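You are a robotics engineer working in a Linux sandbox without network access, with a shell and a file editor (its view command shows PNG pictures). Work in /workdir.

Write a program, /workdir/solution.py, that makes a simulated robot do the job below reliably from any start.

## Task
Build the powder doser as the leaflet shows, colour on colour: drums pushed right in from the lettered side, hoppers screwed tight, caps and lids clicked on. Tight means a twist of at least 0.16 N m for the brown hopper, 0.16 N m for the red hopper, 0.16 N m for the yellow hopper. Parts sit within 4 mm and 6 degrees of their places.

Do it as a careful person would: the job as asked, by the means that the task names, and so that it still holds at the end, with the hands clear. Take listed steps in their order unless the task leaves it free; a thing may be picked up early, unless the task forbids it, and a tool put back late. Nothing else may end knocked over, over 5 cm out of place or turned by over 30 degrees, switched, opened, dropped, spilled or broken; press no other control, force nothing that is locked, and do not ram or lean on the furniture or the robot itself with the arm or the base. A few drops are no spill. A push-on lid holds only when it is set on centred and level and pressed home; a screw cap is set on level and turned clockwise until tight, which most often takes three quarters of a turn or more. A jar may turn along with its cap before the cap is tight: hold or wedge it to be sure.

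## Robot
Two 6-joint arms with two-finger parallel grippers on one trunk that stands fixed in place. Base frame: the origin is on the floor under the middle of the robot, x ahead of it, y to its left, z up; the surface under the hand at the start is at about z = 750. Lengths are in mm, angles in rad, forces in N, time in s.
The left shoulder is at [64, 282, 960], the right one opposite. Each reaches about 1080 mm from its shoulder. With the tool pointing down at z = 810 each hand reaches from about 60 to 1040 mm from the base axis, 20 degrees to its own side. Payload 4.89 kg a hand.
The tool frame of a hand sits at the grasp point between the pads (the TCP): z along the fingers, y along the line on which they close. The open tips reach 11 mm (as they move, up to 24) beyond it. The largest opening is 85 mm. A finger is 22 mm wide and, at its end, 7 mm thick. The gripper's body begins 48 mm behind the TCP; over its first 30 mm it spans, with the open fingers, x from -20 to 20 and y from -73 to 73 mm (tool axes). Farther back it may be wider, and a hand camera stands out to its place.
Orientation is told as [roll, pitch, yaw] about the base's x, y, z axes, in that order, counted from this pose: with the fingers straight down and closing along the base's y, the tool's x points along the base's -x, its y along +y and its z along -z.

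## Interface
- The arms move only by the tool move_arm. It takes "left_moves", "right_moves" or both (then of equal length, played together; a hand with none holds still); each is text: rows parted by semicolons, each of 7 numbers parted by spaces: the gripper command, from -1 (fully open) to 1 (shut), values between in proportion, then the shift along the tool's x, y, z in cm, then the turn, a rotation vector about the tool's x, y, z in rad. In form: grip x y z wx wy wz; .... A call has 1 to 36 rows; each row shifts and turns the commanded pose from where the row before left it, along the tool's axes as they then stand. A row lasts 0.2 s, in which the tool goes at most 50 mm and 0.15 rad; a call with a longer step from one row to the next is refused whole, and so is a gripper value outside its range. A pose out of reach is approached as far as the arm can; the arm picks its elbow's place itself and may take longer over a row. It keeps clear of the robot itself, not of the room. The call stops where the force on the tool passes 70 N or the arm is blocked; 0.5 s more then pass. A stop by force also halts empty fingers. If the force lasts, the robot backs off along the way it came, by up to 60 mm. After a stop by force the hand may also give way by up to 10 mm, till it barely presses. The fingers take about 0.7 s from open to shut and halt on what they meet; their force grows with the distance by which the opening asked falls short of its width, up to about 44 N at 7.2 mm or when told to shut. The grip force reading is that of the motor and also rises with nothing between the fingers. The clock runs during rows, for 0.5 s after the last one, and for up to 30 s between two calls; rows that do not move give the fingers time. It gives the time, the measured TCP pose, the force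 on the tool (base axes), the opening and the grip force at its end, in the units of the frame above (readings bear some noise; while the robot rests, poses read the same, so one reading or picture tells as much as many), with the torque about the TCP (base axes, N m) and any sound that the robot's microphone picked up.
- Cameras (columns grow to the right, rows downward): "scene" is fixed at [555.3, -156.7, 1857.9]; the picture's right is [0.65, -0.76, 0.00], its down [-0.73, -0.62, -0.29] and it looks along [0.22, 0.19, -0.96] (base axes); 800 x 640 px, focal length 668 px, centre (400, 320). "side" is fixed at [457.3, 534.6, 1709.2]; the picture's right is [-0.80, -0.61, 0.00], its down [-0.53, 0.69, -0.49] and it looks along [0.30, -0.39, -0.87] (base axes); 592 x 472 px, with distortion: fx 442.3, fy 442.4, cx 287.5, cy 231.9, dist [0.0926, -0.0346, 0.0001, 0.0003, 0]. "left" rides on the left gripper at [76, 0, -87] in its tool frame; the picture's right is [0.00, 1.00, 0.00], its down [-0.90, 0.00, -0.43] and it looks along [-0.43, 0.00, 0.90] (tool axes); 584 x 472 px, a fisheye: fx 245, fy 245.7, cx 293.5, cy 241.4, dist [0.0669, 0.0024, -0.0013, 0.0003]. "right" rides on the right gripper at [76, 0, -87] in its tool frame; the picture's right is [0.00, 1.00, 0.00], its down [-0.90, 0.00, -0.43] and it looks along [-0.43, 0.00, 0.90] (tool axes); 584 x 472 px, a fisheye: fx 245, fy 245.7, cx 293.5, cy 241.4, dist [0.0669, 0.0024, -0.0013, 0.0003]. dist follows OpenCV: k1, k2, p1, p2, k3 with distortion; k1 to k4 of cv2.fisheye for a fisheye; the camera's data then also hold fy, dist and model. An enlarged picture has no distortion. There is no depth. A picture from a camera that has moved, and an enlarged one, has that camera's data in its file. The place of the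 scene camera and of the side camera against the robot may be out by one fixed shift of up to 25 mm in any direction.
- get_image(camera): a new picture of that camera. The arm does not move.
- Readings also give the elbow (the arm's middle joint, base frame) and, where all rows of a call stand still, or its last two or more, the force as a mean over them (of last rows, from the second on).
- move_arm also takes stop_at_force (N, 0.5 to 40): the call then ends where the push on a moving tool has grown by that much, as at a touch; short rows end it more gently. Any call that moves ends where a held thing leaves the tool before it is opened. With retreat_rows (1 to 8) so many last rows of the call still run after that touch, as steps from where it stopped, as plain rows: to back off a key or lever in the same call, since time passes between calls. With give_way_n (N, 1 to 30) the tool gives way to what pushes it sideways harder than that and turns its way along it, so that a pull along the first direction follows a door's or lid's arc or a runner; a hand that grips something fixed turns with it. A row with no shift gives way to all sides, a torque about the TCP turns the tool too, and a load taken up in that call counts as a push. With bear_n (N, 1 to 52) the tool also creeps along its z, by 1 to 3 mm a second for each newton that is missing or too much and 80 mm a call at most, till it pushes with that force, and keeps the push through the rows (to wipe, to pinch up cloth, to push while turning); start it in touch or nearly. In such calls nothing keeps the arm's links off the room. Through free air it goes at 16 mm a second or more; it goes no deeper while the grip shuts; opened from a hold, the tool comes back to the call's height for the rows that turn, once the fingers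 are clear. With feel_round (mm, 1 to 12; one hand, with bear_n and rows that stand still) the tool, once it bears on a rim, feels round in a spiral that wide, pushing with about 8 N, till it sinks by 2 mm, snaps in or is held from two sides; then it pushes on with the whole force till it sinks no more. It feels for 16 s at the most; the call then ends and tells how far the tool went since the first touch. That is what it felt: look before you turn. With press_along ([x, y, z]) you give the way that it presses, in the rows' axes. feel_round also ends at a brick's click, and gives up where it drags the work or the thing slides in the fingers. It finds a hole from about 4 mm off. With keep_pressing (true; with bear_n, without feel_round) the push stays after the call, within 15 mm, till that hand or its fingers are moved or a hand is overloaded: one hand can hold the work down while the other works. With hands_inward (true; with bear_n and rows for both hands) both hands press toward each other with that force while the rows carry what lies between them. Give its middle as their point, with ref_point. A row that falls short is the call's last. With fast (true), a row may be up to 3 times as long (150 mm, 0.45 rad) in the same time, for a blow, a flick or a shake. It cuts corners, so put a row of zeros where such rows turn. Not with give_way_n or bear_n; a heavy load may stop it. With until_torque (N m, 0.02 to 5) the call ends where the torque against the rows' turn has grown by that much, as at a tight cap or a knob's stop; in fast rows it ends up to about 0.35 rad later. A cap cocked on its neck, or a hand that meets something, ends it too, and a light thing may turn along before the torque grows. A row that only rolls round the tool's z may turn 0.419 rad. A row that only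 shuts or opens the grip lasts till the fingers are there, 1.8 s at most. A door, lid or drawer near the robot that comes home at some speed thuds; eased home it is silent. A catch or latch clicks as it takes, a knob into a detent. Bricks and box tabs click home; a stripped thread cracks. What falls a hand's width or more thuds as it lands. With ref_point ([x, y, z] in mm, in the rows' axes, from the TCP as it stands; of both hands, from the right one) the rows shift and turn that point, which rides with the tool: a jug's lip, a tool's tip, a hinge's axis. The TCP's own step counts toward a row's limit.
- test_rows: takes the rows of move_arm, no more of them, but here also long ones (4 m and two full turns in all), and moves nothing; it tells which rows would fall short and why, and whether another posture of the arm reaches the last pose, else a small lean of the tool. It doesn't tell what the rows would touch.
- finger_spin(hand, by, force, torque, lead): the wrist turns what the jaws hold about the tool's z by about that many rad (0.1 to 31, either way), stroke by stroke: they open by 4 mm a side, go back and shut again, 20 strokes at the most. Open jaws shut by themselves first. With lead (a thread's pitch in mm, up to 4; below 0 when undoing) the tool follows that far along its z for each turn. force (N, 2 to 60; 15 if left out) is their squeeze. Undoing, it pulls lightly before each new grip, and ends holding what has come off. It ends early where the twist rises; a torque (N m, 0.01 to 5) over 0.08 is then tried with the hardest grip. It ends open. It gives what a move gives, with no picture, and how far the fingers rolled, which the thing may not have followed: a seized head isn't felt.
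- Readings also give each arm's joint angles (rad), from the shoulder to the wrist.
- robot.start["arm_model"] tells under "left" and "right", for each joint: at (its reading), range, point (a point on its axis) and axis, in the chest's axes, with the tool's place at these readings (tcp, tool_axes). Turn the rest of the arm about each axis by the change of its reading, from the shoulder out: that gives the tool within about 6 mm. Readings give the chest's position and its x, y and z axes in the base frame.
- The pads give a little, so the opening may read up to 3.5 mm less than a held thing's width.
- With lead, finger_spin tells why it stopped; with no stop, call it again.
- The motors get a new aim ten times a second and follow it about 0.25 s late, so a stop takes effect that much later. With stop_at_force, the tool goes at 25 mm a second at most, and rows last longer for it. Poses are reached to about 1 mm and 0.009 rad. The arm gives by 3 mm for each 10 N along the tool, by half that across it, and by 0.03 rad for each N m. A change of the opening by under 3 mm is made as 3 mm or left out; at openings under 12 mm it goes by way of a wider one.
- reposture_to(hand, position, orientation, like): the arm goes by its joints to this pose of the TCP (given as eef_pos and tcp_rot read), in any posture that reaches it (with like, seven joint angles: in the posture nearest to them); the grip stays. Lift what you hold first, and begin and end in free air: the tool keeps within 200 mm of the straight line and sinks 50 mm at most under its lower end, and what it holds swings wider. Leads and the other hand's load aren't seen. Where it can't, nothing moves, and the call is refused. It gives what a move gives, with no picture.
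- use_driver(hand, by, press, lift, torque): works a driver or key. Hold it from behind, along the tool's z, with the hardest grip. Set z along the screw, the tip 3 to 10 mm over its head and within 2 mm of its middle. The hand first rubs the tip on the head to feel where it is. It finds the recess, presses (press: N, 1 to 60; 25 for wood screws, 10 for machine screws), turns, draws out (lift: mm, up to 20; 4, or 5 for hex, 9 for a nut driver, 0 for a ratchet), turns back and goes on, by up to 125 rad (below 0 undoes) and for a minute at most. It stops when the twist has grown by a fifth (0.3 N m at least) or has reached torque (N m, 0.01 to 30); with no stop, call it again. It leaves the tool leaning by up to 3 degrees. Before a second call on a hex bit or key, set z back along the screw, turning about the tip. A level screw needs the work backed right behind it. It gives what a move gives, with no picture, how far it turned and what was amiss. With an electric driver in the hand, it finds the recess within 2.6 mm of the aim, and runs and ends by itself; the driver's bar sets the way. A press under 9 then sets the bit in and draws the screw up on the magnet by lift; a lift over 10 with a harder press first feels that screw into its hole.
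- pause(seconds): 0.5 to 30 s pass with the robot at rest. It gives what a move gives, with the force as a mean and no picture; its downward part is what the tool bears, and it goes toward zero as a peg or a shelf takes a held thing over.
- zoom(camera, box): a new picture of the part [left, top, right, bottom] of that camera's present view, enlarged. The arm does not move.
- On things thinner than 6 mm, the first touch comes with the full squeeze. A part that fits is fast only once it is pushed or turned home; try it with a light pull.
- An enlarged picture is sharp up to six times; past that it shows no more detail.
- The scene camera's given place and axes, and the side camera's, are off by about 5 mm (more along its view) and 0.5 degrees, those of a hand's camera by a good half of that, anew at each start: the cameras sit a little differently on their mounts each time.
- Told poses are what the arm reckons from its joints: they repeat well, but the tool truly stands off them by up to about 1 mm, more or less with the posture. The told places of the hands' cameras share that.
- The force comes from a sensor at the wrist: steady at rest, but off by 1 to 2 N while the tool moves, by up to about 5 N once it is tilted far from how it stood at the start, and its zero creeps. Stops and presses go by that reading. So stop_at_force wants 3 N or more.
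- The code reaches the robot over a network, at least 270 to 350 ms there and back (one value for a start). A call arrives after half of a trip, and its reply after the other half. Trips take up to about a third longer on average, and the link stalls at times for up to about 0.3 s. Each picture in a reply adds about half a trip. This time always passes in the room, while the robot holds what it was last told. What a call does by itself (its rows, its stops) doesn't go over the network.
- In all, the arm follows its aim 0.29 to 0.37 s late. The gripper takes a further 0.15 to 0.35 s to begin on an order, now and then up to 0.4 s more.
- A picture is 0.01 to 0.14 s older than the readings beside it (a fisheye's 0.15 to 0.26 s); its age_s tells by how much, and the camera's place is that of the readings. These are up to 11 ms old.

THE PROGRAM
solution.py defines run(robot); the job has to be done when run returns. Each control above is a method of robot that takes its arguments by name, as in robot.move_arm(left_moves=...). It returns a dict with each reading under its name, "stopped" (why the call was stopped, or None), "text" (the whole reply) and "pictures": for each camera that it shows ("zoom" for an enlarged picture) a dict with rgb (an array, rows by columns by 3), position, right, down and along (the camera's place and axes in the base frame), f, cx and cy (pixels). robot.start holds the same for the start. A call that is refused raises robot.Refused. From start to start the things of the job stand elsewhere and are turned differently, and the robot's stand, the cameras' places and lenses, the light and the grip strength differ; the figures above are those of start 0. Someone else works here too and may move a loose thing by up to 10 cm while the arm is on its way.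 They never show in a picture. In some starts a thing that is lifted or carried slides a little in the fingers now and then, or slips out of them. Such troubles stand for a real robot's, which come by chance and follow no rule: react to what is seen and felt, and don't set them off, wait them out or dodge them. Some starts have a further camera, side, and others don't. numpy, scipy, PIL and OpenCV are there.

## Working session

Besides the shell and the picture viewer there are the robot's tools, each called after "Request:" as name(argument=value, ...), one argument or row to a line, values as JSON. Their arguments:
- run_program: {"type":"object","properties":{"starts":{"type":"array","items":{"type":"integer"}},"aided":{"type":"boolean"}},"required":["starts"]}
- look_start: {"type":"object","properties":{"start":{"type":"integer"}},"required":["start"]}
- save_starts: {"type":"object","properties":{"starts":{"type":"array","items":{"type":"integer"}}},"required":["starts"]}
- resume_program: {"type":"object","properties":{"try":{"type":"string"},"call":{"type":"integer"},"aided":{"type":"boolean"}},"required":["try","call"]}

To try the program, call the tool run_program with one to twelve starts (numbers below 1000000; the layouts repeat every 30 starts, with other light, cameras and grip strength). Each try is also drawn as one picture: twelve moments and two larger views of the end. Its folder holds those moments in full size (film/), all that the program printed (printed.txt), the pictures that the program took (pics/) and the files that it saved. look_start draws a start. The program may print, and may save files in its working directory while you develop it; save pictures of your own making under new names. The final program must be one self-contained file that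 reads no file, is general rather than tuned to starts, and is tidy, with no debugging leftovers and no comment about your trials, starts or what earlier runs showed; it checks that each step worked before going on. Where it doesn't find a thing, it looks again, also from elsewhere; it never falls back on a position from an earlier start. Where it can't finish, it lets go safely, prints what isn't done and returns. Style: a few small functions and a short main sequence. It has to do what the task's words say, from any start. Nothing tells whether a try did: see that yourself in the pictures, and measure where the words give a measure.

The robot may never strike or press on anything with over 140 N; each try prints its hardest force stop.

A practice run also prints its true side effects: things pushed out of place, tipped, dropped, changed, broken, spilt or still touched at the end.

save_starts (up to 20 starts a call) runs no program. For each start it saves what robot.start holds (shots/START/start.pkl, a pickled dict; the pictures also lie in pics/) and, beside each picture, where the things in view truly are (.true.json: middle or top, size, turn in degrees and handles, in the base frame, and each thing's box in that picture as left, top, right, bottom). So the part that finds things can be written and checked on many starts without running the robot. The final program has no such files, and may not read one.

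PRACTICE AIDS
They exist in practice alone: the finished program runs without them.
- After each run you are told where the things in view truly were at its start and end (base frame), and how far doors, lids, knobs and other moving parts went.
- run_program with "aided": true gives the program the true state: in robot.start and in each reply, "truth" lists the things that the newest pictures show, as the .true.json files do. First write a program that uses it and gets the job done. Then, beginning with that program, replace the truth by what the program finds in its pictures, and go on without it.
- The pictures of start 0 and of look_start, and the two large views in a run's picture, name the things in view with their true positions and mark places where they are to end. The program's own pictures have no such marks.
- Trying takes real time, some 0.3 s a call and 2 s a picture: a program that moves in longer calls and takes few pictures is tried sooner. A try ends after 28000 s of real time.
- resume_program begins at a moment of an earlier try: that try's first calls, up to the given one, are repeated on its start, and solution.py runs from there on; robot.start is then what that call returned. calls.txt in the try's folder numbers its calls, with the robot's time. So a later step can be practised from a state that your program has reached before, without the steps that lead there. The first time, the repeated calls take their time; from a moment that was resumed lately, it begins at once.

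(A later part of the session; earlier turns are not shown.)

```bash
cd /workdir/dev; cat mock.py sub.py build.py t_hand.py off.py
```

```text
exec(open('/workdir/dev/off.py').read())
import traceback
class Refused(Exception): pass
class Mock:
    Refused=Refused
    def __init__(s,start):
        s.start=FakeRobot(start).start;s.state={k:v for k,v in s.start.items() if k!='pictures'};s.calls=s.rows=s.pics=0;s.stop={'left':0,'right':0}
    def reply(s,**k): s.calls+=1;return {**s.state,'stopped':None,'text':'',**k}
    def move_arm(s,left_moves=None,right_moves=None,**o):
        n='left' if left_moves else 'right';T=pose(s.state[n+'_eef_pos'],Rotation.from_euler('xyz',s.state[n+'_tcp_rot']).as_matrix()@DOWN)
        for row in (left_moves or right_moves).split(';'):
            v=np.array(row.split(),float);assert norm(v[1:4])<=5 and norm(v[4:])<=.15,v;s.rows+=1
            T=T@pose(v[1:4]*10,Rotation.from_rotvec(v[4:]).as_matrix())
            if not np.isfinite(Posture(1 if n=='left' else -1,T).strain): print('   !unreachable row',n,show(T))
        s.state[n+'_eef_pos']=T[:3,3];s.state[n+'_tcp_rot']=Rotation.from_matrix(T[:3,:3]@DOWN.T).as_euler('xyz')
        g=(1-v[0])*42.5
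        if g>1: s.stop[n]=0
        s.state[n+'_finger_gap']=max(g,s.stop[n])
        return s.reply(text="heard: snap" if 'bear_n' in o else '')
    def finger_spin(s,**k): return s.reply(stopped='torque asked')
class Dummy:
    def __init__(s,arm): s.eye=(arm.pose@arm.camera.mount)[:3,3]
    def behind(s,x): return s
def _pic(arm,points,margin=12): arm.robot.pics+=1;return Dummy(arm)
Arm.picture=_pic
def refit(*a): return True
def weigh_up(*a): pass
def examine(bench,part):
    arm,views=bench.arm_near(part.middle),[]
    for _ in range(2): views.append(look(bench,arm,part.middle,part.solid.radius,views))
    return .6,part.pose
_clasp=clasp
def clasp(arm,part,width): arm.robot.stop[arm.name]=width;_clasp(arm,part,width)
_pinch=pinch
def pinch(bench,arm,part): _pinch(bench,arm,part);part.fast=True;part.sink()
def _feel(arm,goal,force,step=1.5):
    f=sys._getframe(1).f_code.co_name
    if f=='set_down': goal=shift(z=12)@goal
    if f=='join' and arm.load.kind is not DRUM: goal=shift(z=3)@goal
    if f=='press': goal=shift(z=7)@goal
    arm.move(goal,step=step);return f in('set_down','press','join')
Arm.feel=_feel
_easiest=easiest
LOG=[]
def easiest(cost):
    f=sys._getframe(1).f_code.co_name
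    if f!='look' or cost.min()>4.5: LOG.append('%s %.1f'%(f,cost.min()))
    return _easiest(cost)
_pick=pick
def pick(bench,part,*c):
    arm=_pick(bench,part,*c);LOG.append('[%s w%.0f l%.2f]'%(arm.name[0],arm.width,lean(arm.pose)));return arm
_go=Arm.go
def go(arm,*goals,**o):
    if sys._getframe(1).f_code.co_name=='travel':
        l=sys._getframe(1).f_locals;r=[arm.pose,*goals];way=np.vstack([arm.between(a,b,np.linspace(0,1,30)) for a,b in zip(r,r[1:])])
        d=l['relief'].depth(apply(way,l['points']),4).max();k=links_depth(arm.posture(way),l['relief']).max()
        if d>-5 or k>0: LOG.append('!route(%s %.0f %.0f)'%(sys._getframe(2).f_code.co_name,d,k))
    _go(arm,*goals,**o)
Arm.go=go
_outlook=outlook
def outlook(b,a,T):
    r=_outlook(b,a,T);d=(r-T)[:3,3];OUT.setdefault(a.load.kind.name,[]).append('%d/%d'%(round(d[0]),round(d[2])));return r
OUT={}
_drag=drag
def drag(b,p,d): LOG.append('DRAG %s %.0f'%(p,d));_drag(b,p,d)
_persist=persist
def persist(bench,step,*a,**k):
    r=_persist(bench,step,*a,**k)
    t=' '.join(LOG)
    if t and (VERBOSE or '!' in t or 'DRAG' in t or 'look' in t or not r or max([float(x) for x in t.split() if x.replace('.','').isdigit()])>2.5): print('  ',a[0] if a else '',r,t)
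    LOG.clear();return r
def survey(bench):
    found=found_parts(START);bench.ground,bench.bare=pickle.load(open(f'/workdir/dev/found/chart{START}.pkl','rb'))
    for key in {(p.kind,p.paint) for p in bench.parts}:
        A=sorted([p for p in bench.parts if (p.kind,p.paint)==key],key=lambda p:p.station);B=sorted([p for p in found if (p.kind,p.paint)==key],key=lambda p:p.pose[1,3])
        for a,b in zip(A,B): a.pose=b.pose;a.rating=.5
    for arm in bench.arms: arm.move(arm.rest)
    return True
VERBOSE='v' in sys.argv
for START in [int(a) for a in sys.argv[1:] if a!='v']:
    r=Mock(START);t=time.time();print('START',START);run(r);print('  ',{k:' '.join(v) for k,v in OUT.items()});OUT.clear();print('  calls',r.calls,'rows',r.rows,'pics',r.pics,'cpu %.0f'%(time.time()-t))
D='/workdir/dev/src/'
def sub(p,*pairs):
    p=p if p.startswith('/') else D+p
    s=open(p).read()
    for a,b in zip(pairs[::2],pairs[1::2]):
        assert a in s,(p,a)
        s=s.replace(a,b)
    open(p,'w').write(s)
import glob,sys
pat='/workdir/dev/src/[1-8]*.py' if 'final' in sys.argv else '/workdir/dev/src/*.py'
s=''.join(open(f).read().rstrip('\n')+'\n\n\n' for f in sorted(glob.glob(pat))).rstrip('\n')+'\n'
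compile(s,'solution.py','exec');open('/workdir/solution.py','w').write(s);print(len(s.splitlines()),'lines')
exec(open('/workdir/dev/off.py').read())
SL=[shift(x,0,z) for x,z in ((0,0),(5,0),(-5,0),(0,5),(0,-5),(10,0),(-10,0),(0,10),(0,15),(0,20),(0,26),(0,32))]
SL+=[shift(z=14)@turn(Y,a)@shift(z=-14) for a in (0.15,-0.15,0.3,-0.3,0.5,-0.5)]
t0=time.time();n=0;st={}
for s in map(int,sys.argv[1:]):
    run=f'033_start{s}';L=[l for l in open(f'/workdir/runs/{run}/log.txt') if ' in hand ' in l]
    for r,l in zip([r for r in records(run) if r[0]=='hand'],L):
        v=rec_views(run,r)[0];tool=v.told@inv(v.camera.told);S=KINDS[r[1]].solid;tied=springs((0.1,3,0.1),(30,1,30),tool[:3,:3]);T=r[3];n+=1
        for k in range(2):
            T,sup=best_fit(S,[tool@sl@inv(tool)@T for sl in SL],[v],(3,2,1.2,.7),tied)
            if sup>.6: break
        d=apply(inv(tool)@T,S.middle)-apply(inv(tool)@r[3],S.middle);a=np.degrees(rotvec(inv(tool)@T@inv(r[3])@tool))
        st.setdefault(r[1],[]).append(sup)
        if norm(d)>2 or norm(a)>4 or sup<.45: print(s,l.split()[2],r[2],r[1],'gap %.1f'%v_gap if 0 else 'gap %.1f'%r[4][0][4],'sup %.2f->%.2f'%(support(S,r[3],[v]).mean(),sup),'k',k,d.round(1),a.round(0),l.split('true-err')[-1].strip() if 'true-err' in l else '')
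print('%.2f s each'%((time.time()-t0)/n));[print(k,len(x),np.percentile(x,[0,5,50]).round(2)) for k,x in st.items()]
import glob,json,os,sys,time,pickle
_t=time.time()
for f in sorted(glob.glob('/workdir/dev/src/[1-8]*.py')): exec(compile(open(f).read(),f,'exec'))
cv2.setNumThreads(1)
np.set_printoptions(suppress=True,linewidth=170,precision=2)
def loadpic(path):
    j=json.load(open(path.replace('.png','.json')));j['rgb']=cv2.imread(path)[...,::-1].copy();return j
def show(T): return '%s %s'%(T[:3,3].round(2),np.degrees(Rotation.from_matrix(T[:3,:3]).as_euler('xyz')).round(1))
class FakeRobot:
    def __init__(s,start): s.start=pickle.load(open(f'/workdir/shots/{start}/start.pkl','rb'))
def truths(start):
    out={}
    for f in glob.glob(f'/workdir/shots/{start}/pics/*.true.json'):
        for t in json.load(open(f))['things']: out[t['name'],tuple(t['centre'])]=t
    return list(out.values())
def survey_data(start,run='023'):
    r=FakeRobot(start);arms=[Arm(r,n) for n in ('left','right')]
    fs=sorted(glob.glob(f'/workdir/runs/{run}_start{start}/pics/*zoom.png'));assert len(fs)==42
    views=[View(loadpic(f),arms[i//21].camera,85) for i,f in enumerate(fs)]
    return arms,views[:16]+views[21:37],[views[16:21],views[37:42]]
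def overlay(items,views,out='/tmp/m.png',cols=3,size=584,around=None,pad=50):
    ims=[]
    for v in views:
        im=np.clip(v.image/(v.white*v.camera.cast)*200,0,255).astype(np.uint8);im[v.free==0]//=2
        A=np.array([[size/im.shape[1],0,0],[0,size/im.shape[1],0]])
        if around is not None:
            c=v.project(around);k=size/2/(pad*v.f/(apply(inv(v.pose),around)[2]));A=np.array([[k,0,size/2-k*c[0]],[0,k,size/2-k*c[1]]])
        im=cv2.warpAffine(im,A,(size,size),flags=cv2.INTER_CUBIC)
        for M,T in items:
            p,t=M.seen_edges(apply(inv(T),v.eye))
            for u in v.project(apply(T,p))@A[:,:2].T+A[:,2]:
                if np.abs(u).max()<5000: cv2.circle(im,tuple(np.rint(u*8).astype(int)),6,(0,255,0),-1,cv2.LINE_AA,3)
        ims.append(im)
    if out is None: return ims
    sheet(ims,cols,out)
def sheet(ims,cols,out='/tmp/m.png'):
    ims=list(ims)
    while len(ims)%cols: ims.append(ims[0]*0)
    cv2.imwrite(out,np.vstack([np.hstack(ims[i:i+cols]) for i in range(0,len(ims),cols)])[...,::-1])
STARTS=[0,1,2,4,8,9,12,13,14,19]
def set_cast(arms,sv):
    for a in arms:
        c=np.vstack([v.image[::8,::8].reshape(-1,3)/v.white for v in sv if v.camera is a.camera]);c=c[c.min(1)>.6]
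        a.camera.cast=np.median(c/c.max(1,keepdims=True),0)
def ready(s):
    arms,sv,cal=survey_data(s);fx=pickle.load(open('/workdir/dev/fixes.pkl','rb'))
    for a in arms: a.camera.fix=fx[s,a.name]
    set_cast(arms,sv);return arms,sv,cal
KN={'plinth':PLINTH,'bridge':BRIDGE,'upright':POST,'cup':CUP,'housing':HOUSING,'drum':DRUM,'cap':CAP,'hopper':HOPPER}
def kind_of(t): return [k for n,k in KN.items() if n in t['name']][0]
def true_pose(t):
    k=kind_of(t);yaw=np.radians(t['yaw']+90);return pose(t['centre'])@turn(Z,yaw)@pose(-k.solid.middle)
def paint_heights(H):
    v=np.interp(H,[748,762,790,860,1030],[0,50,120,190,255]).astype(np.uint8)
    return cv2.applyColorMap(v,cv2.COLORMAP_TURBO)[::-1,::-1,::-1].copy()
KINDS={k.name:k for k in (PLINTH,BRIDGE,POST,CUP,CAP,HOUSING,DRUM,HOPPER,LID)}
def found_parts(s):
    parts=[]
    for n,c,cnt,f in pickle.load(open(f'/workdir/dev/found/found{s}.pkl','rb')):
        for r,T in f[:cnt]: p=Part(KINDS[n],c);p.pose=T;parts.append(p)
    return parts
def records(run):
    out=[]
    with open(f'/workdir/runs/{run}/fits.pkl','rb') as f:
        while True:
            try: out.append(pickle.load(f))
            except Exception: return out
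def zooms(run): return sorted(glob.glob(f'/workdir/runs/{run}/pics/*zoom.png'),key=lambda p:int(os.path.basename(p).split('_')[0]))
def rec_views(run,rec):
    fs=zooms(run);vs=[]
    for i,fix,cast,told,gap,scr in rec[4]:
        c=Camera(told);c.fix,c.cast=fix,cast
        v=View(loadpic(fs[i]),c,gap);v.screens=[(KINDS[n].solid,U) for n,U in scr];v.index=i;vs.append(v)
    return vs
def rec_of(run,pic,tag=None,kind=None):
    return [r for r in records(run) if r[4] and r[4][-1][0]==pic-1 and tag in (None,r[0]) and kind in (None,r[1])][0]
def run_survey(run):
    cams={}
    fs=zooms(run)
    for r in records(run):
        for i,fix,cast,told,gap,scr in r[4]:
            c=Camera(told);c.fix,c.cast=fix,cast;cams.setdefault(tuple(fix.ravel().round(5)),(c,[]))[1].append(json.load(open(fs[i].replace('.png','.json')))['position'][1])
    cams=[c for c,y in sorted(cams.values(),key=lambda p:-np.mean(p[1]))]
    return [View(loadpic(f),cams[min(i//16,len(cams)-1)],85) for i,f in enumerate(fs[:32])]
```

```bash
cd /workdir/runs; grep -h "feel_round" 033_start*/log.txt | sed 's/.*press_along[^}]*} //' | sed 's/[0-9.-]\+/N/g' | sort | uniq -c | sort -rn | cut -c1-420; grep -n -A14 "STEP advance red hopper" 033_start14/log.txt | cut -c1-200 | head -5; grep -n -B1 -A1 "feel_round" 033_start14/log.txt 033_start3/log.txt | cut -c1-330 | tail -50
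```

```text
     16 None the right tool went since the first touch: [N, N, N]
     11 stopped in row N (left hand): it sank and bears again, or is held from two sides; the commanded pose is now the measured one the left tool went since the first touch: [N, N, N]
     10 None the left tool went since the first touch: [N, N, N]
      7 stopped in row N (right hand): it sank and bears again, or is held from two sides; the commanded pose is now the measured one the right tool went since the first touch: [N, N, N]
306:  1303 c601 p190 STEP advance red hopper 0.0 wall 2510 cpu 137
307-  1313 c605 p192   examine red hopper r0.78 n2 [ 847.4 -452.   775.2] [ 84.9  -8.8 -88.8] moved 2.6 
308-  1313 c605 p192   cost plan 2.1
309-  1318 c607 p193   refit red hopper True r0.69 n403 moved [-1.9 -1.   0.3] 0.5 
310-  1326 c610 p193   clasp right red hopper gap 55.7/56.4 lean 0.55 [ 792.8 -457.3  792.1] F [ 1.  -2.  -1.1]
033_start14/log.txt:155:   620 c306 p109      move_arm {'bear_n': 10, 'feel_round': 3, 'press_along': [-0.003959221745444994, -0.004505591683213125, 0.9999820119415925]} stopped in row 3 (right hand): it sank and bears again, or is held from two sides; the commanded pose is now the measured one the right tool went since the firs
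033_start14/log.txt-156-   620 c306 p109   wriggle [1.87 1.2  0.28]
--
033_start14/log.txt-318-  1344 c619 p196   feel join True short [-0.1  0.1  8.5] F [ 1.6 -1.6 -3.6] lean 1.02 [10.48  0.22  0.21]
033_start14/log.txt:319:  1361 c620 p196      move_arm {'bear_n': 10, 'feel_round': 3, 'press_along': [-0.8515864361325953, 0.0020842454603996353, 0.5242100702159802]} None the right tool went since the first touch: [-0.9, 2.0, 0.2]
033_start14/log.txt-320-  1361 c620 p196   wriggle [9.52 2.14 0.47]
033_start14/log.txt-321-  1368 c625 p196   feel join True short [-0.1 -0.5  7.4] F [-0.4 -0.8 -2.2] lean 1.02 [9.43 1.53 0.03]
033_start14/log.txt:322:  1385 c626 p196      move_arm {'bear_n': 10, 'feel_round': 3, 'press_along': [-0.8536765009559577, 0.0025914185398854634, 0.5207971930277094]} None the right tool went since the first touch: [-0.8, -1.2, -0.2]
033_start14/log.txt-323-  1385 c626 p196   wriggle [9.07 0.71 1.16]
033_start14/log.txt-324-  1391 c630 p196   feel join True short [0.2 0.1 7.2] F [ 4.1 -2.3 -1.4] lean 1.03 [9.33 1.15 0.48]
033_start14/log.txt:325:  1409 c631 p196      move_arm {'bear_n': 10, 'feel_round': 3, 'press_along': [-0.8578156004564877, 0.0025572098403338628, 0.5139512197585528]} None the right tool went since the first touch: [-0.3, 2.5, 0.3]
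033_start14/log.txt-326-  1409 c631 p196   wriggle [9.22 3.24 0.43]
--
033_start3/log.txt-166-   692 c336 p121   feel join True short [-0.1 -0.3  8.2] F [ 0.1 -1.2  0.4] lean 0.26 [6.75 0.41 0.23]
033_start3/log.txt:167:   710 c337 p121      move_arm {'bear_n': 10, 'feel_round': 3, 'press_along': [-0.25269153178060394, 0.002457102560099836, 0.9675437728668309]} None the right tool went since the first touch: [1.8, -0.7, -0.8]
033_start3/log.txt-168-   710 c337 p121   wriggle [0.64 1.84 0.07]
--
033_start3/log.txt-235-   973 c457 p161   feel join True short [-0.  -0.1 16.2] F [ 1.3 -0.2  1.1] lean 0.25 [13.12  0.29  0.51]
033_start3/log.txt:236:   977 c458 p161      move_arm {'bear_n': 10, 'feel_round': 3, 'press_along': [0.24710717056071482, 0.003076442745185749, 0.9689832721763108]} stopped in row 3 (right hand): it sank and bears again, or is held from two sides; the commanded pose is now the measured one the right tool went since the first to
033_start3/log.txt-237-   977 c458 p161   wriggle [-1.99  0.61  0.58]
--
033_start3/log.txt-328-  1408 c655 p208   feel join True short [-0.1 -0.4  9.8] F [-0.3 -0.7 -0.1] lean 1.01 [11.75  0.53  0.23]
033_start3/log.txt:329:  1426 c656 p208      move_arm {'bear_n': 10, 'feel_round': 3, 'press_along': [-0.8441510744077138, 0.002171302230253469, 0.5361009690561351]} None the right tool went since the first touch: [0.0, -2.5, 0.1]
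033_start3/log.txt-330-  1426 c656 p208   wriggle [11.88  2.96  0.63]
033_start3/log.txt-331-  1432 c661 p208   feel join True short [ 0.1  1.2 10.2] F [-0.2 -0.9 -0.2] lean 1.01 [12.18  2.2   0.37]
033_start3/log.txt:332:  1450 c662 p208      move_arm {'bear_n': 10, 'feel_round': 3, 'press_along': [-0.8462889095994666, -0.007430769359639838, 0.532672380695367]} None the right tool went since the first touch: [-1.8, -1.6, -0.4]
033_start3/log.txt-333-  1450 c662 p208   wriggle [11.88  0.37  0.51]
033_start3/log.txt-334-  1455 c666 p208   feel join True short [-0.8  0.1 10.1] F [ 0.4 -0.8  0.5] lean 1.01 [12.1   2.51  0.54]
033_start3/log.txt:335:  1472 c667 p208      move_arm {'bear_n': 10, 'feel_round': 3, 'press_along': [-0.8473523079400354, 0.006398839071809897, 0.530992581009592]} None the right tool went since the first touch: [1.9, 0.6, -0.3]
033_start3/log.txt-336-  1472 c667 p208   wriggle [11.73  1.12  0.55]
--
033_start3/log.txt-341-  1482 c675 p210   feel join True short [ 0.1  0.  10.1] F [-0.3 -0.7  0.4] lean 1.00 [12.06  0.1   0.05]
033_start3/log.txt:342:  1500 c676 p210      move_arm {'bear_n': 10, 'feel_round': 3, 'press_along': [-0.8437109847648647, -0.0016579945006645884, 0.5367951427139952]} None the right tool went since the first touch: [-2.6, -0.6, -0.1]
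033_start3/log.txt-343-  1500 c676 p210   wriggle [11.73  2.1   0.42]
033_start3/log.txt-344-  1506 c681 p210   feel join True short [-0.4  0.3  9.9] F [-0.7  0.4  0.9] lean 1.00 [11.86  1.87  0.09]
033_start3/log.txt:345:  1524 c682 p210      move_arm {'bear_n': 10, 'feel_round': 3, 'press_along': [-0.843711111495739, 0.0004899905622940699, 0.5367972804028301]} None the right tool went since the first touch: [-0.2, 2.8, 0.0]
033_start3/log.txt-346-  1524 c682 p210   wriggle [11.73  4.3   0.25]
033_start3/log.txt-347-  1530 c687 p210   feel join True short [ 0.1 -0.5  9.8] F [ 0.   0.  -0.8] lean 1.00 [11.76  1.98  0.25]
033_start3/log.txt:348:  1547 c688 p210      move_arm {'bear_n': 10, 'feel_round': 3, 'press_along': [-0.8437112853202714, 0.0031750759736923514, 0.5367878406929296]} None the right tool went since the first touch: [-2.0, -1.2, 0.1]
033_start3/log.txt-349-  1547 c688 p210   wriggle [11.75  3.32  0.22]
--
033_start3/log.txt-354-  1558 c696 p212   feel join True short [-0.  -0.1  9.9] F [ 0.2 -0.4 -0.4] lean 1.00 [11.93  2.85  0.16]
033_start3/log.txt:355:  1575 c697 p212      move_arm {'bear_n': 10, 'feel_round': 3, 'press_along': [-0.8399550597879716, -0.0022266827160737934, 0.5426513976953049]} None the right tool went since the first touch: [-1.5, -1.9, -0.5]
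033_start3/log.txt-356-  1575 c697 p212   wriggle [11.47  0.45  0.32]
033_start3/log.txt-357-  1580 c701 p212   feel join True short [ 0.5 -0.   9.8] F [-0.3 -0.2 -0.6] lean 1.00 [11.83  1.58  0.3 ]
033_start3/log.txt:358:  1598 c702 p212      move_arm {'bear_n': 10, 'feel_round': 3, 'press_along': [-0.8399552105950262, 0.005371407227160914, 0.5426291479257873]} None the right tool went since the first touch: [-2.4, -1.7, 0.3]
033_start3/log.txt-359-  1598 c702 p212   wriggle [12.03  4.33  0.3 ]
033_start3/log.txt-360-  1604 c707 p212   feel join True short [ 0.  -0.3  9.8] F [-1.  -0.3 -0.1] lean 1.00 [11.84  2.56  0.2 ]
033_start3/log.txt:361:  1622 c708 p212      move_arm {'bear_n': 10, 'feel_round': 3, 'press_along': [-0.8404973863535127, 0.0037372159235107083, 0.5418027101723057]} None the right tool went since the first touch: [-1.8, -0.7, 0.2]
033_start3/log.txt-362-  1622 c708 p212   wriggle [11.62  3.43  0.55]
```

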